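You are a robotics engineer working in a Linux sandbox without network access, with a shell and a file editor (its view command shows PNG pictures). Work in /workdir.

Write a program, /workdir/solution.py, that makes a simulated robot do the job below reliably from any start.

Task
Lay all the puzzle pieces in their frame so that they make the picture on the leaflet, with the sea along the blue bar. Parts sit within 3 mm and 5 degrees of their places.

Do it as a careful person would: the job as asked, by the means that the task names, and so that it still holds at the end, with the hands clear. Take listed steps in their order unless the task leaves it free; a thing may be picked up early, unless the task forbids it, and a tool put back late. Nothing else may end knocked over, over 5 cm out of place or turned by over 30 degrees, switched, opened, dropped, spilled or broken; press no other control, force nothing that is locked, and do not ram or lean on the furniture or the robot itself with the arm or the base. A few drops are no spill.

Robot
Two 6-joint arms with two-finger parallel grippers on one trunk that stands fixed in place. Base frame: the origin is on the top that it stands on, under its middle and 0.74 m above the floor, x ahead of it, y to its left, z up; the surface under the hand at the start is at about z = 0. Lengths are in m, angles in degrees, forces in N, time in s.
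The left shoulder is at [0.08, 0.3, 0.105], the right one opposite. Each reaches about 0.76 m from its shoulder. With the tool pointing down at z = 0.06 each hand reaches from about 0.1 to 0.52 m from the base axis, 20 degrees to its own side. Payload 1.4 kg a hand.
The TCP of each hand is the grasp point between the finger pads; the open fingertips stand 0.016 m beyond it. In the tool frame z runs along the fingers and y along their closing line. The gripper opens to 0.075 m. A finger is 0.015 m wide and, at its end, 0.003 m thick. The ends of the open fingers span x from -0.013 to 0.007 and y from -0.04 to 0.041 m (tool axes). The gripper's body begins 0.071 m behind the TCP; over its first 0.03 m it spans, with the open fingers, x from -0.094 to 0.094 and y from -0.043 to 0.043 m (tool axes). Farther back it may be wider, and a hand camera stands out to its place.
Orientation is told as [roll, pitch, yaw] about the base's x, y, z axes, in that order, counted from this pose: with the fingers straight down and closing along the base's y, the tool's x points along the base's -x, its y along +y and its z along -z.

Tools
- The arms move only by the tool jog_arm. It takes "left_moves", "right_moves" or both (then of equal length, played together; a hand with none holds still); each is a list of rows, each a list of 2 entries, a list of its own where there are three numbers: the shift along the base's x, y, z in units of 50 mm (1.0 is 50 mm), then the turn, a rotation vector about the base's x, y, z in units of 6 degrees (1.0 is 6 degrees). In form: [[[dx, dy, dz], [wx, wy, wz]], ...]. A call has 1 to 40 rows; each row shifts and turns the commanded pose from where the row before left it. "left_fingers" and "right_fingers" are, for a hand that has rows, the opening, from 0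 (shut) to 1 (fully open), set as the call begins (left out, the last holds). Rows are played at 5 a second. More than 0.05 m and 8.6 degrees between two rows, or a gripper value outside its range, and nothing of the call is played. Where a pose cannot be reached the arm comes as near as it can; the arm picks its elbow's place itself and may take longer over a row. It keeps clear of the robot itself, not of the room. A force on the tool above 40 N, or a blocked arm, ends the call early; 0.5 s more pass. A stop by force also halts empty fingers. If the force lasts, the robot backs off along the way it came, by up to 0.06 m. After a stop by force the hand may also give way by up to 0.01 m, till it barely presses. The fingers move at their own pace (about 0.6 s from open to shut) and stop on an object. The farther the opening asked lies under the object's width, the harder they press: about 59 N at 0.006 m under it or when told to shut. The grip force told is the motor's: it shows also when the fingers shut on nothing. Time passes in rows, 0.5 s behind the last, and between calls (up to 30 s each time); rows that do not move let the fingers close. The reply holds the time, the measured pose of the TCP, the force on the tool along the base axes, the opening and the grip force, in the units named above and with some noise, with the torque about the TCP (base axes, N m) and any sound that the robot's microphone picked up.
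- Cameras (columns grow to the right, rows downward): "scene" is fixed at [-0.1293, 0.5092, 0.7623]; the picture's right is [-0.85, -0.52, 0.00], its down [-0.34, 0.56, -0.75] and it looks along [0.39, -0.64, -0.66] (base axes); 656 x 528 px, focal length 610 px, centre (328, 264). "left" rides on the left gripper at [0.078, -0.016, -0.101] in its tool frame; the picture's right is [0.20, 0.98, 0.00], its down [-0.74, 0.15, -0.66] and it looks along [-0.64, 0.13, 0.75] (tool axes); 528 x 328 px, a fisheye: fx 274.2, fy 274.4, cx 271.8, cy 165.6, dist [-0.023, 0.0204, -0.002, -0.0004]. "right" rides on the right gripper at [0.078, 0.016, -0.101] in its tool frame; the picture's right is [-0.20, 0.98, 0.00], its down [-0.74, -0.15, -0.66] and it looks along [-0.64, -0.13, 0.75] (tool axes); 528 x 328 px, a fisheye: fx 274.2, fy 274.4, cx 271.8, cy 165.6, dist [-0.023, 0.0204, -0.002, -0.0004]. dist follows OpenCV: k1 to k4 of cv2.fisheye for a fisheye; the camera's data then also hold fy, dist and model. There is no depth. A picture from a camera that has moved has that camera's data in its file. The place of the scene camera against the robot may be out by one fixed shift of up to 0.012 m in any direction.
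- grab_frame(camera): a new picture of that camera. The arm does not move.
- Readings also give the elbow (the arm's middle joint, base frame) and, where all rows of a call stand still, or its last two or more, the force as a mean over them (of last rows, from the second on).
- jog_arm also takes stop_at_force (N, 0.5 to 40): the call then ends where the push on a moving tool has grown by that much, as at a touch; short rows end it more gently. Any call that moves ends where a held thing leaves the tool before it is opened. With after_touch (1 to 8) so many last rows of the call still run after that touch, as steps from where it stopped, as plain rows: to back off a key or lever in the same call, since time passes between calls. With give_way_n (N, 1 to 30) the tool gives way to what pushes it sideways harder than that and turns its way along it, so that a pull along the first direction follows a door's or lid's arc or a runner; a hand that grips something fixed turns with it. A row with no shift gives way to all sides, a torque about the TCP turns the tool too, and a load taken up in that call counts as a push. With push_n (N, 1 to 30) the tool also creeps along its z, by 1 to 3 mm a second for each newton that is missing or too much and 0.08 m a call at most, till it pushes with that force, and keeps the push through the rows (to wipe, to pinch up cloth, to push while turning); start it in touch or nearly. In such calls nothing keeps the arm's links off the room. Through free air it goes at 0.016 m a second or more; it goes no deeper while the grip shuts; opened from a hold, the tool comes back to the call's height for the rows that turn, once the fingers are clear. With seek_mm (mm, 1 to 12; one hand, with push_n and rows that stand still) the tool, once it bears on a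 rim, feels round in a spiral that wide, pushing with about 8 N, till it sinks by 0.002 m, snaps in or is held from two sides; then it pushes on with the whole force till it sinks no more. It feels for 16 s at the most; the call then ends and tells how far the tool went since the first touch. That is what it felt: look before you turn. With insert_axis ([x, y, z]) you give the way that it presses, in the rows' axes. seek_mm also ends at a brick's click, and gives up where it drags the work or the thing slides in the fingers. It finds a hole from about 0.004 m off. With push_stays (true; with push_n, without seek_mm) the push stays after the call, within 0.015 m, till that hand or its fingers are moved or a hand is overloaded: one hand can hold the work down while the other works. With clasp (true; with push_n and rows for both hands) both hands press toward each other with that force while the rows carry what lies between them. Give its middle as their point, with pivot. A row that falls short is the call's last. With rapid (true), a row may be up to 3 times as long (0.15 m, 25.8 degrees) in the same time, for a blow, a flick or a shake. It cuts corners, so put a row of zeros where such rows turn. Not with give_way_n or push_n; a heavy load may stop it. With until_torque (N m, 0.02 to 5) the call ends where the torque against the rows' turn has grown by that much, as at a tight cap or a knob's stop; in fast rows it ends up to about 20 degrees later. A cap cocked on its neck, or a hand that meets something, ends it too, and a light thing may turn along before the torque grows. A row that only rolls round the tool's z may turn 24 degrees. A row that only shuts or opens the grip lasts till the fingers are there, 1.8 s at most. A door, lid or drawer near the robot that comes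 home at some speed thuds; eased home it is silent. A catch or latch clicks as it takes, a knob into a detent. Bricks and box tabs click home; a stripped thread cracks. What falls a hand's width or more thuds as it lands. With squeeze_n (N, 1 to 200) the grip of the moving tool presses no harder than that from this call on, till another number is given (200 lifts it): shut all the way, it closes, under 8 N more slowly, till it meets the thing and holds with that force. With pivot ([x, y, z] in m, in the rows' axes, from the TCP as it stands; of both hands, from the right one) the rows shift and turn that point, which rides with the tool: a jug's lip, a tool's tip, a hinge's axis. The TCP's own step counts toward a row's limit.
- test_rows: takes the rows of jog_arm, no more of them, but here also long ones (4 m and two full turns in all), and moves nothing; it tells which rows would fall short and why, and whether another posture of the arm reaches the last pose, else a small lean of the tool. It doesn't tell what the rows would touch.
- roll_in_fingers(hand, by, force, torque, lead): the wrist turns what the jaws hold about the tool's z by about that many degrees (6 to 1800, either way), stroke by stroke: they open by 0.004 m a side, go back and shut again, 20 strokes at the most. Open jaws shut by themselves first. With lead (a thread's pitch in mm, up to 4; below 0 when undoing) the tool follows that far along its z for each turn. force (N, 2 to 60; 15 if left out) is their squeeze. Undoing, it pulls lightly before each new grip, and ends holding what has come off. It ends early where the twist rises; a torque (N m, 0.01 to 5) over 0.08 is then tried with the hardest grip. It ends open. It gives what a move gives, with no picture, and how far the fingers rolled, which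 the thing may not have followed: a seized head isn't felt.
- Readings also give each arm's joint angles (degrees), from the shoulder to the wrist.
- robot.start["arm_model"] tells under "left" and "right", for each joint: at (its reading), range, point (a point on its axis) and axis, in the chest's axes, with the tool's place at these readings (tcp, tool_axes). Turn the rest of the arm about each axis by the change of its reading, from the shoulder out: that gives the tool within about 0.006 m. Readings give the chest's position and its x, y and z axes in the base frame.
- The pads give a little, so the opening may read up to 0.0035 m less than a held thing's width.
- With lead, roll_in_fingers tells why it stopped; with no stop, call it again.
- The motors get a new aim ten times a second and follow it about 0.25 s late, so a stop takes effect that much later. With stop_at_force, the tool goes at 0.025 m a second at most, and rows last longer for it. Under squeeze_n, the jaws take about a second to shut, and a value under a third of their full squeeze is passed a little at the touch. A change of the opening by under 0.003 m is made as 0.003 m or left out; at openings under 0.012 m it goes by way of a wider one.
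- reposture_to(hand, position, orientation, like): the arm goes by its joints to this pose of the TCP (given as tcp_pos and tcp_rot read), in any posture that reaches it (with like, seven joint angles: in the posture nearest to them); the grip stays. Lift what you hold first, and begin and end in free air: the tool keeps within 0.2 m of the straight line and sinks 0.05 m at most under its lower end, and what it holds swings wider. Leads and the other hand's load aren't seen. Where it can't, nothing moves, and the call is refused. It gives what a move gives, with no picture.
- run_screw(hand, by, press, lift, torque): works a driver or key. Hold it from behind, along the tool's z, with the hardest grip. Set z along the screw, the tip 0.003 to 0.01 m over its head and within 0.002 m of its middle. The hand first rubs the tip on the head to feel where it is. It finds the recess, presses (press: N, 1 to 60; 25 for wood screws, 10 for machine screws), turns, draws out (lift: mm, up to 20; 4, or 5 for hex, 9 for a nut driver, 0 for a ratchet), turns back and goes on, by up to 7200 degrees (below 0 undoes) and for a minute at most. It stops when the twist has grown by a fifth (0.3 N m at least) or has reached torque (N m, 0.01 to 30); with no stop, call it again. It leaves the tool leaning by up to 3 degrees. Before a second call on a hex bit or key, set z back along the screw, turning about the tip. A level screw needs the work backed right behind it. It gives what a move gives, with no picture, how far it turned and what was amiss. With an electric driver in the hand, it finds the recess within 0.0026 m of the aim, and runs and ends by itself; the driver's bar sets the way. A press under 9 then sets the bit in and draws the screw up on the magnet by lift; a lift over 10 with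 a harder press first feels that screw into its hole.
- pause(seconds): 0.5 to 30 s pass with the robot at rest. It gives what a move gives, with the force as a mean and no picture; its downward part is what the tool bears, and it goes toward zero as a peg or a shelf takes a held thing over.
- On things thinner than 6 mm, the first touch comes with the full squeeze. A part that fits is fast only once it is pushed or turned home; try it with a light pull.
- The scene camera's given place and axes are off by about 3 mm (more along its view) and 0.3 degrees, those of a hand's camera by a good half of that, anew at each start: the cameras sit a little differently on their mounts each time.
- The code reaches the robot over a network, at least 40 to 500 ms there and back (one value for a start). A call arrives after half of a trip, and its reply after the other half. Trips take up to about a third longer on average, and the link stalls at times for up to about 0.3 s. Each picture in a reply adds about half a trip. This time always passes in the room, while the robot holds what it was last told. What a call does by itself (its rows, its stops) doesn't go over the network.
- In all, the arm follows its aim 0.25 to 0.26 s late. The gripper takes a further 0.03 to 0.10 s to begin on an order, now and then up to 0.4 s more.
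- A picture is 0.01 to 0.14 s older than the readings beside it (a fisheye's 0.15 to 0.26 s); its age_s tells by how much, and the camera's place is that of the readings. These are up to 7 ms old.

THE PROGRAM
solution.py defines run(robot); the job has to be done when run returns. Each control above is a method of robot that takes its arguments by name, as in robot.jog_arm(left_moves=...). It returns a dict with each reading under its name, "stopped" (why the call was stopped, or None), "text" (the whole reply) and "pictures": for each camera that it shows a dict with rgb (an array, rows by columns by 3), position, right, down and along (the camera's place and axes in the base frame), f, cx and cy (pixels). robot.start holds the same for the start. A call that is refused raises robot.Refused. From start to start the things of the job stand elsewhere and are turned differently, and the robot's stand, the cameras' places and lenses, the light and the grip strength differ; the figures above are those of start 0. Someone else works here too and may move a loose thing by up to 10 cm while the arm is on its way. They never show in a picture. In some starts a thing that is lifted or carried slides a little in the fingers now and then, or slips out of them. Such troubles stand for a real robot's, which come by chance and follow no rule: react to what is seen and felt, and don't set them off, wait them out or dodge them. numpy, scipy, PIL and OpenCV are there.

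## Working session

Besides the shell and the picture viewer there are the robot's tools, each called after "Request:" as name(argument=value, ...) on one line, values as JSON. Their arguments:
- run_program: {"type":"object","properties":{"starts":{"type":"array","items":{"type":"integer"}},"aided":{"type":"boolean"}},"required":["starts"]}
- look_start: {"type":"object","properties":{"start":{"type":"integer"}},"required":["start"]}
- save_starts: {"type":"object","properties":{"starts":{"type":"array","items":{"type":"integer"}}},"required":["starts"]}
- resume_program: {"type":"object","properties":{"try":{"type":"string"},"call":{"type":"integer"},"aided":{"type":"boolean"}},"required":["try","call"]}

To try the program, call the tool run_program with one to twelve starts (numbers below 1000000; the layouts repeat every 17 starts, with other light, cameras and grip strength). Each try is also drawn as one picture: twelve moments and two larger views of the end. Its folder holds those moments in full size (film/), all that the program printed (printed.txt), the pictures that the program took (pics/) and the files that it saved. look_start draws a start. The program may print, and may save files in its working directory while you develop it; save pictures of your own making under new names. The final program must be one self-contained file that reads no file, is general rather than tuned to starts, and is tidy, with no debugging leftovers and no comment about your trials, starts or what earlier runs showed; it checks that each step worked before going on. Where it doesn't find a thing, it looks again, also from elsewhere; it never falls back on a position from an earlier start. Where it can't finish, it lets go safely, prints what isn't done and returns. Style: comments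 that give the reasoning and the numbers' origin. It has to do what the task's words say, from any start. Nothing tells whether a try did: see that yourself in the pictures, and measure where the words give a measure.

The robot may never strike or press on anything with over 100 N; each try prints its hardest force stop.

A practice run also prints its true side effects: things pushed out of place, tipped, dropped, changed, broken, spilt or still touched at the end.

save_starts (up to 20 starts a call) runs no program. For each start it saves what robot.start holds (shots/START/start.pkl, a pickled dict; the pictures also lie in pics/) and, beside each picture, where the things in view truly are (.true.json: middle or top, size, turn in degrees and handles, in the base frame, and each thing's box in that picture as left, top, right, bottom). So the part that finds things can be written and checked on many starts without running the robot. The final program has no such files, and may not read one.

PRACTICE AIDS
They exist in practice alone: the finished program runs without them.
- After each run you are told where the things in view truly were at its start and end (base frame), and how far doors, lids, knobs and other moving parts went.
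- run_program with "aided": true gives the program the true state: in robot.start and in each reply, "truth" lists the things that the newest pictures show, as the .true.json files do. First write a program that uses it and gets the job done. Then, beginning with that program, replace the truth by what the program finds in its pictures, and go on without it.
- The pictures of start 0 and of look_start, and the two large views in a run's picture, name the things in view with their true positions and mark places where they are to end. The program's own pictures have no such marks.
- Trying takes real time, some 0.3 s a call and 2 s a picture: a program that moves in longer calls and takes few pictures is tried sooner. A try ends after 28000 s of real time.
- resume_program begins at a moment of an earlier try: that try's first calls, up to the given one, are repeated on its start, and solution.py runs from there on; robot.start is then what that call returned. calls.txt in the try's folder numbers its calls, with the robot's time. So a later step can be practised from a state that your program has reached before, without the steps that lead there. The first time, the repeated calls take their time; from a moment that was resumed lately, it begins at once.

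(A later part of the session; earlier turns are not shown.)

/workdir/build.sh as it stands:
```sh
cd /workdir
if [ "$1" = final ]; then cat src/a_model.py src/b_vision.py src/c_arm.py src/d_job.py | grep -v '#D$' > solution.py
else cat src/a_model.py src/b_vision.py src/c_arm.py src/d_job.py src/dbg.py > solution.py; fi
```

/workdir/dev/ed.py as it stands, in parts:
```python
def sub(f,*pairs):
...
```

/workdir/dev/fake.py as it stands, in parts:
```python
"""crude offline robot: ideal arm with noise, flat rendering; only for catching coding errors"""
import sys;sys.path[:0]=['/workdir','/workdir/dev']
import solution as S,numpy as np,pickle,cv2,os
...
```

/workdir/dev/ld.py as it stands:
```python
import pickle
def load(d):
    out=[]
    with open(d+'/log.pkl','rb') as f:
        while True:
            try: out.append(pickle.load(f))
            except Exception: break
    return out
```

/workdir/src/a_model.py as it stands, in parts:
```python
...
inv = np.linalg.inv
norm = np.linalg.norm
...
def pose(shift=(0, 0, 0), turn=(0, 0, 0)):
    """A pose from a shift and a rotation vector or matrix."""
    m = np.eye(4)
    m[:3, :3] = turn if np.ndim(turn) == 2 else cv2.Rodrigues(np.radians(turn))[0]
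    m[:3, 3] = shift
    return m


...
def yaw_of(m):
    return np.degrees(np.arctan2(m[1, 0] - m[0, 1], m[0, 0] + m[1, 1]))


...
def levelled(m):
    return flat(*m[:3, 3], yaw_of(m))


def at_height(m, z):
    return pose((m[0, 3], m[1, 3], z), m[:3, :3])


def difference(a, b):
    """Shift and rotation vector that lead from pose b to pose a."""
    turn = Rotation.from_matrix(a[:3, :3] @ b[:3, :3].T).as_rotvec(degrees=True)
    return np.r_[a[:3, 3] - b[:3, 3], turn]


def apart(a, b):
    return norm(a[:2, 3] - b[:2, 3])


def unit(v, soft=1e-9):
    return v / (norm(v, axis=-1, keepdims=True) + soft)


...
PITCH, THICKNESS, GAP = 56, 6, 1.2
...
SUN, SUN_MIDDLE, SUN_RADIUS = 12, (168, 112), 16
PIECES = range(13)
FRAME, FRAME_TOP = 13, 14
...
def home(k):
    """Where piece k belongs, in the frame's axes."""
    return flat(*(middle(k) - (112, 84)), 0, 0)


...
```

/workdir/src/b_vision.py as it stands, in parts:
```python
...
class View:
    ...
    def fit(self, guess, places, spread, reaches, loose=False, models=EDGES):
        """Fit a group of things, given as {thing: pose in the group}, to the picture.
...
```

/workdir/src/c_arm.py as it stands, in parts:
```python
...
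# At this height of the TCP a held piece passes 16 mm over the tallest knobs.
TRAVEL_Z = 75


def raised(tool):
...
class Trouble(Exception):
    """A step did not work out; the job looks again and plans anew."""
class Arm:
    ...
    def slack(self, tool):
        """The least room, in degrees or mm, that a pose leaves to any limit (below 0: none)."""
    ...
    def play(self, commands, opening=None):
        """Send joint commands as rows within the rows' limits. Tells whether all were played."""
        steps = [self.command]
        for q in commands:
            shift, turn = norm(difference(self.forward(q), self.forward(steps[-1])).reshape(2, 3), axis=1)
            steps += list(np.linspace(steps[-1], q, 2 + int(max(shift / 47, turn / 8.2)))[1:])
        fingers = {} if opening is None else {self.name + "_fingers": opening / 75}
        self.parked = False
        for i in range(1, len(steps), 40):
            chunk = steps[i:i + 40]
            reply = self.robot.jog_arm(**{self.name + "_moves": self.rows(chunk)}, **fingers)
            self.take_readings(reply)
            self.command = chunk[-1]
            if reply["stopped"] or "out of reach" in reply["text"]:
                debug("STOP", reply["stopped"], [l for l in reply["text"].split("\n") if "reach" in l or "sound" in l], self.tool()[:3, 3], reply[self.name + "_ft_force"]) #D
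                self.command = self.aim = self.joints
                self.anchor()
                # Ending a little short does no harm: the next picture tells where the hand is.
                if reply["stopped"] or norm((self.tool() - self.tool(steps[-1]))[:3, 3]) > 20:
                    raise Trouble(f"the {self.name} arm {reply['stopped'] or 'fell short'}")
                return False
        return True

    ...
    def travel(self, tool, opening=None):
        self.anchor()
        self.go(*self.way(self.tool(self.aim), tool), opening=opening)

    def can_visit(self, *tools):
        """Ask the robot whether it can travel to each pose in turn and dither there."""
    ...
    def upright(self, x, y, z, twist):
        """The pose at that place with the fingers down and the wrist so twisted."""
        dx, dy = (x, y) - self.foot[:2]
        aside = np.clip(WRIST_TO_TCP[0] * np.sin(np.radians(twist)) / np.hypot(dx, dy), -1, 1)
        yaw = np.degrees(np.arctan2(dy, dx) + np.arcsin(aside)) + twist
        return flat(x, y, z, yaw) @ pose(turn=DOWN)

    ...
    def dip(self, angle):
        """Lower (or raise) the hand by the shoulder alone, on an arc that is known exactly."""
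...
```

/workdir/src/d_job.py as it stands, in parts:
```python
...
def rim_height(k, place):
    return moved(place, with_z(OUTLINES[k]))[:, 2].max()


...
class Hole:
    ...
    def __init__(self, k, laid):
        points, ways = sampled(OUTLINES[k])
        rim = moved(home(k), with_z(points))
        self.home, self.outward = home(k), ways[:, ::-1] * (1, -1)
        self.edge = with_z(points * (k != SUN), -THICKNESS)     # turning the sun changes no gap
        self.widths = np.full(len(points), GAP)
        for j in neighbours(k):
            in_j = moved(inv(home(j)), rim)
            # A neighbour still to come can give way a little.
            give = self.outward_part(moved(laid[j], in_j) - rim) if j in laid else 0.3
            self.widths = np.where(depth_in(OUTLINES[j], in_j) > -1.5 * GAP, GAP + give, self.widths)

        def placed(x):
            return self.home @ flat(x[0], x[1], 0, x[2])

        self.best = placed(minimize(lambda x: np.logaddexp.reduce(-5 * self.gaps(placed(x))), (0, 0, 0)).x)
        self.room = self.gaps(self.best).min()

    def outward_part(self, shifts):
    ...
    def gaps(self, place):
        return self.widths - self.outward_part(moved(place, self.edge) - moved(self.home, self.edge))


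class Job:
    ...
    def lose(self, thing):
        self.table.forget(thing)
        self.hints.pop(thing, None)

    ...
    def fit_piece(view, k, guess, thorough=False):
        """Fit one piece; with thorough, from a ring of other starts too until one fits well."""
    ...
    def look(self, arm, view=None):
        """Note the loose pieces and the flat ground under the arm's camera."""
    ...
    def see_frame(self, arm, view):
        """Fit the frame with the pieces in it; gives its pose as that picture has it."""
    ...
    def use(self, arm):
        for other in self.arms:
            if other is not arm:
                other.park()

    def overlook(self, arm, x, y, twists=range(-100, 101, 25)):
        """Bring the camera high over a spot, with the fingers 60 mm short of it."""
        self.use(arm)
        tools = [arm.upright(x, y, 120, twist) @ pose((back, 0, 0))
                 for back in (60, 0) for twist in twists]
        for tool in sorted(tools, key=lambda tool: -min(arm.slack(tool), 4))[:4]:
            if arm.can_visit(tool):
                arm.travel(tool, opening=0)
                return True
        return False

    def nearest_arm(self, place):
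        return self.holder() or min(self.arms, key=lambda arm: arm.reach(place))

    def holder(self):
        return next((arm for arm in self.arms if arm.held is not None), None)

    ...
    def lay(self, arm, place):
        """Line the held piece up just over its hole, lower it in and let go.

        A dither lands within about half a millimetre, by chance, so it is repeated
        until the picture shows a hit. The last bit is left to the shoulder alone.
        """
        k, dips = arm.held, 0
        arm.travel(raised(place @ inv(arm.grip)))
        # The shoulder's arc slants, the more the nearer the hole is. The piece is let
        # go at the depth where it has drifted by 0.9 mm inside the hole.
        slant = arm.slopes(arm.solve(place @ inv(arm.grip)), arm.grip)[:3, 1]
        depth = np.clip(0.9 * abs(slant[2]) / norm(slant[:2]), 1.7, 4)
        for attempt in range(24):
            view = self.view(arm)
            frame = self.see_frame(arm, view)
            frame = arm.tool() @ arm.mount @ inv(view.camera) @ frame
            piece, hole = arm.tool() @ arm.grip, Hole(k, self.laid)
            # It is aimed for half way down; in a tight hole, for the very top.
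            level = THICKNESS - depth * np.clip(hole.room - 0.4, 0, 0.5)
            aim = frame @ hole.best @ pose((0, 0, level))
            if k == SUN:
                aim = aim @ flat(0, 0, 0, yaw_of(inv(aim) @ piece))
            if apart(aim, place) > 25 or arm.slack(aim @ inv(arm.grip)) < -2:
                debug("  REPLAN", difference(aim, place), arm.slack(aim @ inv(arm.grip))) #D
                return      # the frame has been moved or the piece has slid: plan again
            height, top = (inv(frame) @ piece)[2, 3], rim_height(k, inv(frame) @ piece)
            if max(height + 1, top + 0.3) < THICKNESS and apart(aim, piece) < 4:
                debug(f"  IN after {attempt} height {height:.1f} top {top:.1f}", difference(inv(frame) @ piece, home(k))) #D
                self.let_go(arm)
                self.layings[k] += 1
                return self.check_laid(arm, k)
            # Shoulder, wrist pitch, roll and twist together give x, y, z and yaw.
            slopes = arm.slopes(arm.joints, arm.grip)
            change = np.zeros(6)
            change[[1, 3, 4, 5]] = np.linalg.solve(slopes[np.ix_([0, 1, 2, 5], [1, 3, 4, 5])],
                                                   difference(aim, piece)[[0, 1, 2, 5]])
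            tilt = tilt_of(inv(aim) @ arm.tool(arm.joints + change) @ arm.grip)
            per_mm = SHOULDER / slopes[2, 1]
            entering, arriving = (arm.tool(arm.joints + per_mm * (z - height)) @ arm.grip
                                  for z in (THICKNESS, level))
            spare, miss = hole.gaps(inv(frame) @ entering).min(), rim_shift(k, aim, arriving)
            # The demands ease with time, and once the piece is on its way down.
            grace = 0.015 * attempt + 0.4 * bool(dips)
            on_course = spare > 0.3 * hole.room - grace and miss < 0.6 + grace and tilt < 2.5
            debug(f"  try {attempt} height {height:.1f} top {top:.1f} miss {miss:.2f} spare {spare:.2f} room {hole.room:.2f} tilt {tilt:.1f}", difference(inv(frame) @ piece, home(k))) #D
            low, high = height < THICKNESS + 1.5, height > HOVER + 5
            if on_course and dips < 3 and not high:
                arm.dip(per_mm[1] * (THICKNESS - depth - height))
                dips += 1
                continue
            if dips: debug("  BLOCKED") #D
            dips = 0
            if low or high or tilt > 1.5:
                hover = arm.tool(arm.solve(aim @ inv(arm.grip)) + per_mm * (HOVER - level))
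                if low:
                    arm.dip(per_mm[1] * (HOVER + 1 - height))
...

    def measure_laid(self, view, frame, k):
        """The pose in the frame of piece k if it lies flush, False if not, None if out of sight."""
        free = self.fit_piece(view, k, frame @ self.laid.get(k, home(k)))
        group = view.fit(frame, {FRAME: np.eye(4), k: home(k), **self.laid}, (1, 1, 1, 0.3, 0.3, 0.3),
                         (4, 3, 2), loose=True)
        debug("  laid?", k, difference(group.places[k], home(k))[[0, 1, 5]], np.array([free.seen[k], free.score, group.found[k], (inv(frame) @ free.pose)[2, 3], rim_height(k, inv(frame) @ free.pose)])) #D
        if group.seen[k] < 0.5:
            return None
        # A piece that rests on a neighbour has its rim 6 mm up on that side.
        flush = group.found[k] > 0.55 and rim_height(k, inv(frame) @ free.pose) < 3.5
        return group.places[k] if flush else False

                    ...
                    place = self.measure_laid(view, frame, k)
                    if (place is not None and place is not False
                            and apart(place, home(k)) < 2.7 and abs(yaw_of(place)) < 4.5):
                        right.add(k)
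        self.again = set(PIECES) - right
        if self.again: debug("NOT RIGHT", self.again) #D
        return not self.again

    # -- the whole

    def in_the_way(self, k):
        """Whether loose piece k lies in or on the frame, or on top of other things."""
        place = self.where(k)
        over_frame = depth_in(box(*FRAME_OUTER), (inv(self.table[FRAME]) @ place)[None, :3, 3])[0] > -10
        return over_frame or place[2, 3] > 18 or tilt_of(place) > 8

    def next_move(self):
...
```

```bash
cd /workdir && ls runs/011_start12 | head; tail -5 runs/011_start12/printed.txt | cut -c1-300; grep -n -E "IN after|laid\? |does not|laid," runs/011_start12/printed.txt | cut -c1-200 | head -80; cat dev/summ.py
```

```text
calls.txt
film
film.png
log.pkl
pics
printed.txt
solution.py
[531 936]   laid? 7 [-0.28 -0.79 -0.04] [ 0.87  0.86  0.89 -1.9  -1.13]
[533 940]   go r [ 259.79 -206.4   121.07] err [-0.22  0.71  0.79  0.24 -0.27 -0.3 ] dq [ 0.06 -0.36  0.13 -0.09  0.17 -0.37] 
[535 944]   go r [ 200. -520.  120.] err [-1.67 -2.04 -0.37 -0.57  0.48  0.52] dq [-0.01 -0.02  0.08 -0.28 -0.71  0.53] 
the puzzle is laid
real 995.2386214733124 cpu 57.018988954 calls 535 clock 944.2
31:[30 56]   IN after 3 height 4.6 top 4.8 [ 0.13 -0.43  4.58  0.2   0.19  0.02]
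34:[33 60]   laid? 1 [ 0.03 -0.14  0.14] [0.88 0.93 0.94 0.04 0.38]
35:piece 1 laid, 0.1 mm from its place
61:[53 99]   IN after 4 height 4.6 top 5.2 [ 0.51  0.04  4.64 -1.03 -0.07  0.19]
64:[56 102]   laid? 2 [0.18 0.24 0.11] [0.85 0.94 0.92 0.06 0.32]
65:piece 2 laid, 0.3 mm from its place
107:[84 152]   IN after 8 height 3.6 top 3.8 [ 0.28 -0.76  3.58  0.07  0.34  0.07]
110:[87 155]   laid? 3 [0.19 0.11 0.42] [ 0.82  0.88  0.88 -0.91 -0.76]
111:piece 3 laid, 0.2 mm from its place
152:[127 233]   IN after 3 height 4.2 top 4.7 [ 0.1  -0.2   4.19  0.4  -0.6  -0.3 ]
155:[130 236]   laid? 0 [ 0.2  -0.08 -0.09] [0.9  0.97 0.97 0.13 0.36]
156:piece 0 laid, 0.2 mm from its place
174:[146 262]   IN after 2 height 2.4 top 2.6 [ 0.72 -1.1   2.35  0.34 -0.16  0.07]
177:[149 265]   laid? 4 [ 0.52 -0.89  0.03] [ 0.76  0.96  0.96 -0.26  0.28]
178:piece 4 laid, 1.0 mm from its place
208:[171 305]   IN after 5 height 4.8 top 5.4 [ 0.52 -1.09  4.84 -0.79  0.03  0.08]
211:[174 308]   laid? 5 [ 0.37 -0.4   0.  ] [ 0.9   0.98  0.99 -0.96 -0.83]
212:piece 5 laid, 0.5 mm from its place
238:[194 342]   IN after 4 height 3.3 top 3.5 [-0.41 -0.82  3.28  0.15  0.34  0.93]
241:[197 346]   laid? 7 [-0.59 -0.57  0.8 ] [ 0.94  0.98  0.99 -0.89 -0.52]
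242:piece 7 laid, 0.8 mm from its place
282:[226 404]   IN after 7 height 0.9 top 1.0 [ 0.7  -1.25  0.9   0.02 -0.12 -0.  ]
285:[229 408]   laid? 8 [ 1.   -1.29  0.11] [ 0.93  0.99  0.99 -0.76 -0.29]
286:piece 8 laid, 1.6 mm from its place
330:[258 461]   IN after 8 height 3.1 top 3.5 [ 1.01 -1.23  3.07  0.38  0.52  0.25]
333:[261 465]   laid? 9 [ 1.31 -1.33  0.1 ] [ 0.86  0.99  0.99 -0.27  0.08]
335:piece 9: it does not lie right
358:[281 494]   IN after 3 height 3.3 top 3.9 [ 1.01 -1.12  3.25 -0.3  -0.99  0.19]
361:[284 498]   laid? 9 [ 1.35 -1.25  0.06] [ 0.85  0.99  0.99 -0.22  0.14]
362:piece 9 laid, 1.8 mm from its place
384:[303 537]   IN after 3 height 0.9 top 1.7 [ 1.42 -2.3   0.9  -1.   -1.31 -0.15]
387:[306 540]   laid? 10 [ 1.13 -1.34  1.09] [ 0.92  0.98  0.35 -0.33 -0.29]
391:piece 10: it does not lie right
445:[341 599]   IN after 10 height 3.2 top 3.4 [ 1.26 -1.75  3.19 -0.15  0.32  0.23]
448:[344 603]   laid? 10 [ 1.61 -1.82  0.05] [ 0.88  0.99  0.99 -0.47 -0.34]
449:piece 10 laid, 2.4 mm from its place
531:[392 698]   IN after 18 height 4.9 top 5.7 [ 0.77 -0.93  4.9  -0.8  -0.8  -0.59]
534:[395 701]   laid? 11 [0.83 0.83 0.06] [0.86 0.97 0.65 1.91 5.81]
537:piece 11: it does not lie right
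586:[427 758]   IN after 9 height 3.8 top 3.9 [ 0.57 -1.26  3.79  0.17 -0.14 -0.58]
589:[430 762]   laid? 11 [ 0.41 -1.27 -0.1 ] [ 0.89  0.99  0.98 -1.22 -0.94]
590:piece 11 laid, 1.3 mm from its place
631:[472 841]   IN after 4 height 4.1 top 4.2 [ 0.35 -0.66  4.11 -0.12 -0.04 -0.09]
634:[475 845]   laid? 6 [ 0.22 -0.61 -0.11] [ 0.77  0.97  0.97 -1.54 -0.36]
635:piece 6 laid, 0.7 mm from its place
670:[512 916]   IN after 2 height 4.0 top 4.1 [ 0.61 -2.11  4.02 -0.12  0.42 39.39]
673:[515 920]   laid? 12 [ 0.44 -1.22 -0.  ] [ 0.79  0.97  1.   -3.43 -3.33]
674:piece 12 laid, 1.3 mm from its place
677:[519 924]   laid? 0 [ 0.25 -0.32 -0.26] [ 0.93  0.91  0.92 -0.77 -0.43]
678:[519 924]   laid? 1 [ 0.38 -0.41  0.16] [ 0.94  0.88  0.71 -2.87 -1.32]
679:[519 924]   laid? 2 [ 0.77 -0.28 -0.19] [ 0.88  0.78  0.74 -1.26 -0.21]
680:[519 924]   laid? 3 [ 0.39 -0.34  0.47] [ 0.68  0.68  0.7  -2.8  -1.91]
681:[519 924]   laid? 4 [ 0.7  -0.95 -0.13] [ 0.71  0.89  0.9  -0.05  0.86]
682:[519 924]   laid? 5 [ 0.94 -0.8  -0.59] [ 0.35  0.9   0.82 -4.01 -3.31]
683:[519 924]   laid? 6 [ 0.64 -0.65  0.62] [0.13 0.92 0.84 0.46 0.48]
684:[519 924]   laid? 7 [-0.19 -1.18  0.21] [0.03 0.33 0.42 0.86 1.02]
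685:[519 924]   laid? 8 [ 0.89 -1.08 -0.09] [ 0.93  0.96  0.99 -2.57 -2.4 ]
686:[519 924]   laid? 9 [ 1.6  -1.36 -0.46] [ 0.5   0.97  0.98 -2.8  -2.72]
687:[519 924]   laid? 10 [ 0.63 -1.38  0.09] [0. 0. 0. 0. 0.]
688:[519 924]   laid? 11 [ 0.17 -1.51 -0.23] [0. 0. 0. 0. 0.]
689:[519 924]   laid? 12 [ 0.44 -1.22 -0.  ] [0. 0. 0. 0. 0.]
692:[523 928]   laid? 5 [ 0.64 -0.67 -0.15] [ 0.95  0.97  0.97 -2.   -1.04]
693:[523 928]   laid? 6 [ 0.67 -0.75  0.01] [ 0.8   0.92  0.94 -2.52 -1.91]
694:[523 928]   laid? 7 [ 0.06 -1.15 -0.27] [0.42 0.81 0.85 0.7  1.46]
695:[523 928]   laid? 9 [ 1.12 -1.24 -0.16] [ 0.88  0.99  1.   -1.97 -1.35]
696:[523 928]   laid? 10 [ 0.89 -1.08 -0.06] [ 0.9   0.89  0.9  -1.58 -0.92]
697:[523 928]   laid? 11 [ 0.42 -1.09 -0.3 ] [ 0.91  0.88  0.9  -0.77 -0.33]
698:[523 928]   laid? 12 [ 0.81 -1.09 -0.  ] [ 0.76  0.84  1.   -1.56 -1.54]
701:[527 932]   laid? 7 [-0.18 -1.18  0.21] [0. 0. 0. 0. 0.]
704:[531 936]   laid? 7 [-0.28 -0.79 -0.04] [ 0.87  0.86  0.89 -1.9  -1.13]
import sys,re,glob
for pat in sys.argv[1:]:
  for d in sorted(glob.glob('/workdir/runs/'+pat+'*')):
    t=open(d+'/printed.txt').read(); L=t.split('\n')
    c=lambda s:sum(s in l for l in L)
    print('==',d.split('/')[-1],re.sub(r'\.\d+','',[l for l in L if l][-1])[:60],{k:c(k) for k in ('PICK','SETDOWN','BLOCKED','  trim','knob miss','  test','  spot','MOVED','TILTED','REPLAN','REFUSED') if c(k)})
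    print('   laid',' '.join(m[0]+':'+m[1] for m in re.findall(r'piece (\d+) laid, ([\d.]+)',t)),'| tries',' '.join(re.findall(r'IN after (\d+)',t)))
    last=''
    for l in L:
        if l and not re.match(r'\[[\d ]+\] (  |PICK|LAY|SETDOWN|mount)|piece \d+ laid|real|the puzzle is',l) and l!=last: print('   ',l[:170]); last=l
```

```bash
cd /workdir && sed -n 591,625p runs/011_start12/printed.txt | cut -c1-220; sed -n 384,400p runs/011_start12/printed.txt | cut -c1-220;  sed -n 520,545p runs/011_start12/printed.txt | cut -c1-220; cat dev/show.py
```

```text
[432 767]   go r [ 200. -520.  120.] err [-1.87 -1.75  0.36 -0.73  0.39  0.37] dq [-0.03 -0.27  0.16 -0.29 -0.72  0.4 ] 
[435 772]   go l [452.63  93.1   75.  ] err [-2.09 -2.84 -2.85 -0.2   0.86 -0.53] dq [-0.26  0.74 -0.5   0.49 -0.51 -0.28] 
[436 772]   look 6:0.95 off [ 1.31  0.22 -0.45  2.28 -0.71 -1.49]
[437 772] PICK 6 left [450.19  93.09  13.33] q [-23.39  41.36 -21.02 -22.39   0.71  83.23] lean 0
[438 779]   go l [450.95  94.38  34.33] err [-1.32 -0.56 -2.38 -0.14  0.25 -0.05] dq [-0.05  0.02  0.55 -0.39 -0.23 -0.01] X
[439 779]   knob miss [-2.83 -0.48 -3.33] 0.99
[440 784]   go l [451.25  95.57  35.06] err [-0.09  0.65 -1.71  0.24  0.24 -0.07] dq [ 0.02  0.32 -0.17  0.16  0.13 -0.09] X
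[441 784]   knob miss [ 0.54 -0.61 -1.37] 0.94
[443 786] SETDOWN 6 left [260.   4.   8.] q [-64.38  19.5   14.28 -36.39   0.4  -95.54]
[445 790] STOP stopped in row 12 (left hand): the held thing left the tool; the commanded pose is now the measured one [] [409.94  74.34  76.88] [0.0, -0.1, 0.0]
piece 6: the left arm stopped in row 12 (left hand): the held thing left the tool; the commanded pose is now the measured one
[448 794]   go l [410.14  74.64  76.78] err [-0.31  0.29  0.11  0.1   0.03  0.  ] dq [-0.01 -0.03  0.03  0.07  0.07  0.01] 
[450 800]   go l [200. 520. 120.] err [-3.54  3.45 -1.51  0.91  1.14 -0.31] dq [ 0.07  0.08  0.23 -0.48  1.45 -0.38] 
[453 806]   go r [409.59  70.55  90.37] err [-0.26  6.94 -1.84  0.57 -0.38  0.07] dq [ 0.59  0.49 -0.36 -0.92  0.19 -0.55] 
[454 806]   look 6:0.98 off [ 0.66  0.1  -0.36  0.03 -0.21  3.58]
[455 806] PICK 6 right [419.89  80.19  13.86] q [  36.79   54.43  -40.54  -17.69   13.63 -110.46] lean 14
[456 813]   go r [421.2   76.8   34.23] err [-0.03  1.16  0.39  0.08  0.13 -0.01] dq [ 0.07  0.34 -0.67  0.38  0.14 -0.09] X
[457 813]   knob miss [-2.76  4.46 -1.28] 0.98
[458 818]   go r [426.49  76.65  35.13] err [-0.32  0.74  0.58  0.18 -0.16 -0.08] dq [ 0.08 -0.36  0.59 -0.51  0.03 -0.17] X
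[459 818]   knob miss [-0.19 -0.5   0.57] 0.98
[461 820] LAY 6 right [ 321.21 -233.53   13.89] q [  1.19  19.55  16.77 -25.36   9.66 -44.3 ]
[463 825]   go r [ 324.   -235.86   75.  ] err [-2.01 -4.24 -0.7  -0.53  0.02  0.05] dq [-0.48 -0.38  0.55 -0.07 -0.62  0.42] 
[464 825]   grip 6 [-0.07 -0.28  0.53  0.29  0.72 -0.23] [-1.71 -0.29 21.73] 0.91 11.2
[464 825]   frame [ 318.09 -206.53   14.32] [-89.34   0.22   0.52   1.     0.95] [0.1  0.15 0.09]
[464 825]   try 0 height 38.5 top 38.8 miss 9.04 spare -8.55 room 0.29 tilt 6.8 [ 3.66  0.36 38.46 -0.51 -0.19  0.09]
[465 830]   go r [ 321.77 -236.91   46.92] err [ 0.01 -0.07 -0.59 -0.   -0.04 -0.04] dq [-0.02  0.    0.13 -0.17 -0.   -0.02] X
[466 830]   grip 6 [ 0.21  0.02 -0.29 -0.06  0.44  0.  ] [-1.5  -0.28 21.44] 0.97 11.2
[466 830]   frame [ 318.87 -204.82   14.01] [-89.56   0.25   0.48   0.99   0.96] [0.1  0.14 0.07]
[466 830]   try 1 height 11.1 top 11.8 miss 1.98 spare -1.01 room 0.29 tilt 0.7 [ 2.    0.17 11.13  0.94  0.2   0.06]
[467 834]   trim [ 0.    0.    0.   -0.17  0.5  -0.12] dq [-0.1  -0.02 -0.   -0.21  0.05  0.15]
[468 834]   grip 6 [-0.03  0.04  0.04  0.28  0.19  0.11] [-1.53 -0.23 21.48] 0.97 11.2
[468 834]   frame [ 319.13 -205.31   14.08] [-89.67   0.23   0.48   1.     0.96] [0.1  0.14 0.07]
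[468 834]   try 2 height 11.2 top 12.0 miss 0.99 spare -0.59 room 0.29 tilt 0.7 [ 0.14  1.88 11.2   0.98  0.65 -0.03]
[469 839]   trim [ 0.    0.    0.    0.22 -0.07 -0.13] dq [-0.01  0.06 -0.06 -0.02  0.01  0.08]
[470 839]   grip 6 [ 0.02  0.   -0.03 -0.02  0.08 -0.01] [-1.5  -0.23 21.45] 0.96 11.2
[303 537]   IN after 3 height 0.9 top 1.7 [ 1.42 -2.3   0.9  -1.   -1.31 -0.15]
[305 540]   go r [ 376.1  -232.92   75.  ] err [ 2.16 -0.04  1.63  0.06 -0.19 -0.1 ] dq [-0.14  0.2  -0.63  0.23 -0.01  0.04] 
[306 540]   frame [ 321.85 -207.75   14.49] [-89.57   0.29   0.47   0.95   0.89] [0.11 0.14 0.15]
[306 540]   laid? 10 [ 1.13 -1.34  1.09] [ 0.92  0.98  0.35 -0.33 -0.29]
[306 540]   unsure 1 0.73 0.64 [ 261.45 -177.09   10.25]
[306 540]   unsure 2 0.66 0.86 [ 264.28 -236.02   13.2 ]
[306 540]   look 10:0.97 off [ 0.48  0.2  -0.44  0.01 -0.3   3.7 ]
piece 10: it does not lie right
[308 544]   go r [ 377.26 -233.07   76.71] err [ 0.5 -0.3 -0.  -0.   0.  -0. ] dq [-0.08  0.08 -0.1   0.02 -0.    0.08] 
[311 547]   go r [ 375.47 -235.54   75.  ] err [ 0.82  1.11  0.33  0.4  -0.34 -0.13] dq [-0.   -0.17  0.07 -0.36  0.27 -0.13] 
[312 547]   unsure 1 0.74 0.88 [ 264.62 -176.17   10.79]
[312 547]   look 10:0.99 off [ 0.48  0.2  -0.44  0.01 -0.3   3.7 ]
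[313 547] PICK 10 right [ 376.44 -236.74   13.7 ] q [ 18.83  15.    18.63 -33.41   0.3   77.13] lean 0
[314 553]   go r [ 376.17 -235.27   34.7 ] err [ 1.26 -0.12  0.41  0.06  0.02 -0.06] dq [-0.12  0.21 -0.39  0.18  0.06  0.06] X
[315 553]   knob miss [-0.81  0.63  0.73] 0.96
[317 555] LAY 10 right [ 378.02 -233.91   13.92] q [ 18.98  15.56  17.66 -32.85   0.45  76.83]
[319 558]   go r [ 377.93 -233.25   75.  ] err [-0.55 -1.18  1.91  0.09 -0.36 -0.01] dq [-0.14 -0.6   0.3  -0.07 -0.04  0.13] 
[387 693]   trim [ 0.    0.    0.    0.    0.19 -0.  ] dq [ 0.02 -0.01 -0.01  0.03  0.01 -0.02]
[388 693]   grip 11 [ 0.01  0.   -0.    0.02  0.08  0.01] [ 1.09 -0.3  20.25] 0.99 11.5
[388 693]   frame [ 320.99 -207.39   13.21] [-89.89   0.28   0.31   1.     0.99] [0.18 0.13 0.2 ]
[388 693]   try 16 height 11.1 top 11.8 miss 0.08 spare -0.32 room -0.29 tilt 0.4 [ 0.67  0.47 11.12  1.29 -0.18 -0.59]
[389 696]   dip 1.55 dq [ 0.08 -0.4   0.09 -0.05 -0.06  0.02] lead 1.51
[390 696]   grip 11 [0.02 0.01 0.07 0.17 0.21 0.1 ] [ 1.11 -0.29 20.32] 0.98 11.5
[390 696]   frame [ 320.36 -207.21   12.5 ] [-89.82   0.34   0.3    1.     0.99] [0.18 0.13 0.2 ]
[390 696]   try 17 height 5.5 top 5.8 miss 0.09 spare -0.32 room -0.26 tilt 0.5 [ 0.74 -1.07  5.54  0.06 -0.46 -0.65]
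[391 698]   dip 0.48 dq [ 0.09 -0.34 -0.09  0.04 -0.01  0.01] lead 1.91
[392 698]   grip 11 [ 0.1  -0.    0.    0.23  0.78 -0.04] [ 1.21 -0.3  20.32] 0.98 11.5
[392 698]   frame [ 320.07 -206.76   12.7 ] [-89.74   0.34   0.3    1.     0.99] [0.18 0.13 0.19]
[392 698]   IN after 18 height 4.9 top 5.7 [ 0.77 -0.93  4.9  -0.8  -0.8  -0.59]
[394 701]   go r [ 375.87 -290.56   75.  ] err [ 0.03 -0.61  2.75  0.02 -0.2  -0.1 ] dq [-0.11 -0.27 -0.29  0.37  0.01  0.01] 
[395 701]   frame [ 318.31 -207.41   14.42] [-89.84   0.5    0.44   0.94   0.95] [0.15 0.13 0.19]
[395 701]   laid? 11 [0.83 0.83 0.06] [0.86 0.97 0.65 1.91 5.81]
[395 701]   TILTED 11 [ 0.    0.    0.   -0.03  6.13  0.  ]
[395 701]   look 11:0.97 off [ 0.47  0.1  -0.35  0.02 -0.24  3.58]
piece 11: it does not lie right
[397 705]   go r [ 375.41 -291.16   77.85] err [-1.4  -0.31  0.29 -0.04  0.4  -0.1 ] dq [-0.04  0.06 -0.07  0.41 -0.02 -0.06] 
[400 708]   go r [ 382.02 -291.85   76.83] err [ 0.58  1.25  0.03  0.41 -0.16  0.38] dq [ 0.08 -0.04 -0.01 -0.13  0.37  0.35] 
[401 708]   TILTED 11 [-0.24  0.27 -0.65  0.18  5.94 -0.08]
[401 708]   look 11:0.99 off [ 0.47  0.1  -0.35  0.02 -0.24  3.58]
[402 708] PICK 11 right [ 373.89 -292.01   16.01] q [  0.64  27.72   1.77 -23.32   0.53  -4.72] lean 0
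[403 714]   go r [ 377.56 -292.08   36.75] err [-0.61 -0.13  0.1   0.18 -0.   -0.21] dq [-0.13 -0.14  0.19 -0.06  0.18 -0.07] X
[404 714]   TILTED 11 [ 1.35  0.82  0.26 -0.27  6.07  0.08]
[404 714]   knob miss [-1.95  1.02 -0.36] 0.98
import sys;sys.path.insert(0,'dev')
from ld import load
import cv2,numpy as np
a=[];L=None
for x in sys.argv[1:]:
    if not x.isdigit(): L=load('runs/'+x);continue
    p=list(L[int(x)][2]['pictures'].values())[0]['rgb'][:,:,::-1].copy()
    p=cv2.resize(p,(528,328));cv2.putText(p,x,(5,320),0,.6,(0,255,255),2);a.append(p)
n=3 if len(a)>4 or len(a)==3 else 2 if len(a)>1 else 1
while len(a)%n:a.append(a[0]*0)
im=np.vstack([np.hstack(a[i:i+n]) for i in range(0,len(a),n)])
if n<3: im=cv2.resize(im,None,fx=[0,2,1.4][n],fy=[0,2,1.4][n],interpolation=cv2.INTER_CUBIC)
cv2.imwrite('dev/a.png',im)
```

```bash
cd /workdir && cat > /tmp/e1.py <<'EOF'
import sys; sys.path.insert(0,'/workdir/dev')
from ed import sub
sub('d_job.py',
'''        self.best = placed(minimize(lambda x: np.logaddexp.reduce(-5 * self.gaps(placed(x))), (0, 0, 0)).x)
        self.room = self.gaps(self.best).min()
''',
'''        centre = minimize(lambda x: np.logaddexp.reduce(-5 * self.gaps(placed(x))), (0, 0, 0)).x
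        self.room = self.gaps(placed(centre)).min()
        # Errors would add up from piece to piece, so a quarter of the room goes to undoing them.
        self.best = placed(centre - unit(centre) * np.clip(self.room / 4, 0, norm(centre)))
''',
'''        """Bring the camera high over a spot, with the fingers 60 mm short of it."""
        self.use(arm)
        tools = [arm.upright(x, y, 120, twist) @ pose((back, 0, 0))
                 for back in (60, 0) for twist in twists]
        for tool in sorted(tools, key=lambda tool: -min(arm.slack(tool), 4))[:4]:
            if arm.can_visit(tool):
                arm.travel(tool, opening=0)
                return True
''',
'''        """Bring the camera high over a spot, to see it past the shut fingers or between open ones."""
        self.use(arm)
        options = [(arm.upright(x, y, 120, twist) @ pose((back, 0, 0)), opening)
                   for back, opening in ((60, 0), (0, WIDEST)) for twist in range(-100, 101, 25)]
        for tool, opening in sorted(options, key=lambda option: -min(arm.slack(option[0]), 4))[:4]:
            if arm.can_visit(tool):
                arm.travel(tool, opening if arm.held is None else None)
                return True
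''',
'def overlook(self, arm, x, y, twists=range(-100, 101, 25)):','def overlook(self, arm, x, y):',
'''        # go at the depth where it has drifted by 0.9 mm inside the hole.''',
'''        # go at the depth where it has drifted by half a gap inside the hole.''',
'depth = np.clip(0.9 * abs(slant[2]) / norm(slant[:2]), 1.7, 4)','depth = np.clip(GAP / 2 * abs(slant[2]) / norm(slant[:2]), 1.7, 3)',
'''            if max(height + 1, top + 0.3) < THICKNESS and apart(aim, piece) < 4:''',
'''            if max(height + 1, top + 0.6) < THICKNESS and apart(aim, piece) < 4:''',
'''                return self.check_laid(arm, k)''',
'''                return self.check_laid(arm, k, at_height(levelled(inv(frame) @ piece), 0))''',
'arm.dip(per_mm[1] * (THICKNESS - depth - height))','arm.dip(per_mm[1] * (THICKNESS - depth - max(height, top - 0.6)))',
('    def measure_laid(','    # -- the whole'),
'''    def measure_laid(self, view, frame, k, guess):
        """The pose of piece k in the frame (None: out of sight), and whether it lies right."""
        group = view.fit(frame, {FRAME: np.eye(4), **self.laid, k: guess}, (1, 1, 1, 0.3, 0.3, 0.3),
                         (4, 3, 2), loose=True)
        if group.seen[k] < 0.5:
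            return None, False
        place, free = group.places[k], self.fit_piece(view, k, frame @ guess)
        debug("  laid?", k, difference(group.places[k], home(k))[[0, 1, 5]], np.array([free.seen[k], free.score, group.found[k], (inv(frame) @ free.pose)[2, 3], rim_height(k, inv(frame) @ free.pose)])) #D
        # A piece that rests on a neighbour has its rim 6 mm up on that side.
        flush = group.found[k] > 0.55 and rim_height(k, inv(frame) @ free.pose) < 3.5
        # The task allows 3 mm and 5 degrees; a sixth of that is kept for measuring.
        return place, flush and apart(place, home(k)) < 2.5 and abs(yaw_of(place)) * (k != SUN) < 4.2

    def check_laid(self, arm, k, guess):
        view = self.view(arm)
        place, right = self.measure_laid(view, self.see_frame(arm, view), k, guess)
        if not right:
            self.look(arm, view)
            raise Trouble("it does not lie right")
        self.laid[k] = place
        self.lose(k)
        print(f"piece {k} laid, {apart(place, home(k)):.1f} mm from its place")

    def check_all(self):
        """Look the finished puzzle over. What is seen, but never seen right, is laid again."""
        arm, seen, right = self.nearest_arm(self.table[FRAME]), set(), set()
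        for aim in (5, 6, *PIECES):     # the two in the middle show most of the others too
            if aim not in right and self.overlook(arm, *(self.table[FRAME] @ home(aim))[:2, 3]):
                view = self.view(arm)
                frame = self.see_frame(arm, view)
                for k in set(PIECES) - right:
                    place, is_right = self.measure_laid(view, frame, k, self.laid[k])
                    if place is not None:
                        (right if is_right else seen).add(k)
        self.again = seen - right
        debug("CHECK: not right", self.again, "unseen", set(PIECES) - right - seen) #D
        return not self.again

''')
sub('c_arm.py',
'''{self.name + "_fingers": opening / 75}''','''{self.name + "_fingers": opening / WIDEST}''',
'''TRAVEL_Z = 75
''','''TRAVEL_Z = 75
WIDEST = 75         # the gripper's full opening
''')
EOF
python3 /tmp/e1.py; cat dev/ed.py; grep -n "the whole" -B5 -A3 src/d_job.py
cat > src/dbg.py <<'EOF'


# ---- development only
import pickle, time, traceback, builtins
np.set_printoptions(precision=2, suppress=True, linewidth=200)
REC = JOB = None
DROP = 0.0
LOG = None
def debug(*a):
    builtins.print(f"[{REC.n} {REC.clock:.0f}]" if REC else "", *a, file=LOG, flush=True)
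def print(*a):
    builtins.print(*a, file=LOG, flush=True)
    if LOG and ' laid, ' not in str(a[0]): builtins.print(*a)
_init = Job.__init__
def _init2(s, r):
    global JOB
    _init(s, r); JOB = s
Job.__init__ = _init2
class Rec:
    def __init__(s, robot):
        s.r = robot; s.start = robot.start; s.Refused = robot.Refused; s.n = 0; s.clock = 0; s.drops = 0
        s.rng = np.random.default_rng(int(robot.start['pictures']['scene']['rgb'].sum()))
        s.f = open('log.pkl', 'wb'); pickle.dump(('start', {}, robot.start), s.f)
    def __getattr__(s, n):
        fn = getattr(s.r, n)
        def call(**k):
            o = fn(**k); pickle.dump((n, k, o), s.f); s.f.flush(); s.n += 1; s.clock = o.get('clock', s.clock)
            return o
        def g(**k):
            a = JOB and JOB.holder()
            rows = a and n == 'jog_arm' and k.get(a.name + '_moves')
            if rows and s.drops < 9 and a.name + '_fingers' not in k and norm(np.sum(rows, 0)[0, :2]) > 1.2 and s.rng.random() < DROP:
                i = int(s.rng.integers(3, max(len(rows), 4))); s.drops += 1; z = [[[0, 0, 0], [0, 0, 0]]]
                call(**{a.name + '_moves': rows[:i]})
                call(**{a.name + '_moves': (rows[i:i + 1] + z * 2), a.name + '_fingers': 0.22})
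                o = dict(call(**{a.name + '_moves': z * 2, a.name + '_fingers': 0})); o['stopped'] = 'TEST DROP'
                return o
            return call(**k)
        return g
_run = run
def run(robot):
    global REC, LOG
    LOG = open('debug.txt', 'w')
    REC = Rec(robot); t0 = time.time()
    try: _run(REC)
    except Exception: print(traceback.format_exc())
    print('real', round(time.time() - t0), 'cpu', round(time.process_time()), 'calls', REC.n, 'clock', REC.clock)
EOF
sed -i "s#t=open(d+'/printed.txt').read()#import os; t=open(d+('/debug.txt' if os.path.exists(d+'/debug.txt') else '/printed.txt')).read()#" dev/summ.py
bash build.sh; (time python3 dev/fake.py 16) 2>&1 | tail -8; df -h /workdir | tail -1; du -sh runs
```

```text
def sub(f,*pairs):
    f='/workdir/src/'+f;s=open(f).read()
    for a,b in zip(pairs[::2],pairs[1::2]):
        if isinstance(a,tuple):
            assert s.count(a[0])==1,(s.count(a[0]),a[0]);i=s.index(a[0]);j=s.index(a[1],i);s=s[:i]+b+s[j:]
        else:
            assert s.count(a)==1,(s.count(a),a);s=s.replace(a,b)
    open(f,'w').write(s)
559-                        (right if is_right else seen).add(k)
560-        self.again = seen - right
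561-        debug("CHECK: not right", self.again, "unseen", set(PIECES) - right - seen) #D
562-        return not self.again
563-
564:    # -- the whole
565-
566-    def in_the_way(self, k):
567-        """Whether loose piece k lies in or on the frame, or on top of other things."""
 mount right [ 1.01 -0.55 -1.88 -0.09 -0.    0.08] {'hand': np.float64(0.773972602739726)}
the puzzle is laid
real 66 cpu 85 calls 304 clock 482.19999999998777
[np.float64(0.5), np.float64(1.0), np.float64(1.3), np.float64(1.2), np.float64(0.7), np.float64(0.9), np.float64(1.4), np.float64(1.1), np.float64(0.7), np.float64(0.8), np.float64(1.0), np.float64(1.1), np.float64(1.4)]

real	1m7.233s
user	1m24.567s
sys	0m0.642s
/dev/vda        252G  3.6G   78G   5% /
1.8G	runs
```

```bash
cd /workdir && sed -i 's/^DROP = .*/DROP = 0.45/' src/dbg.py && bash build.sh
```

```text
(no output)
```

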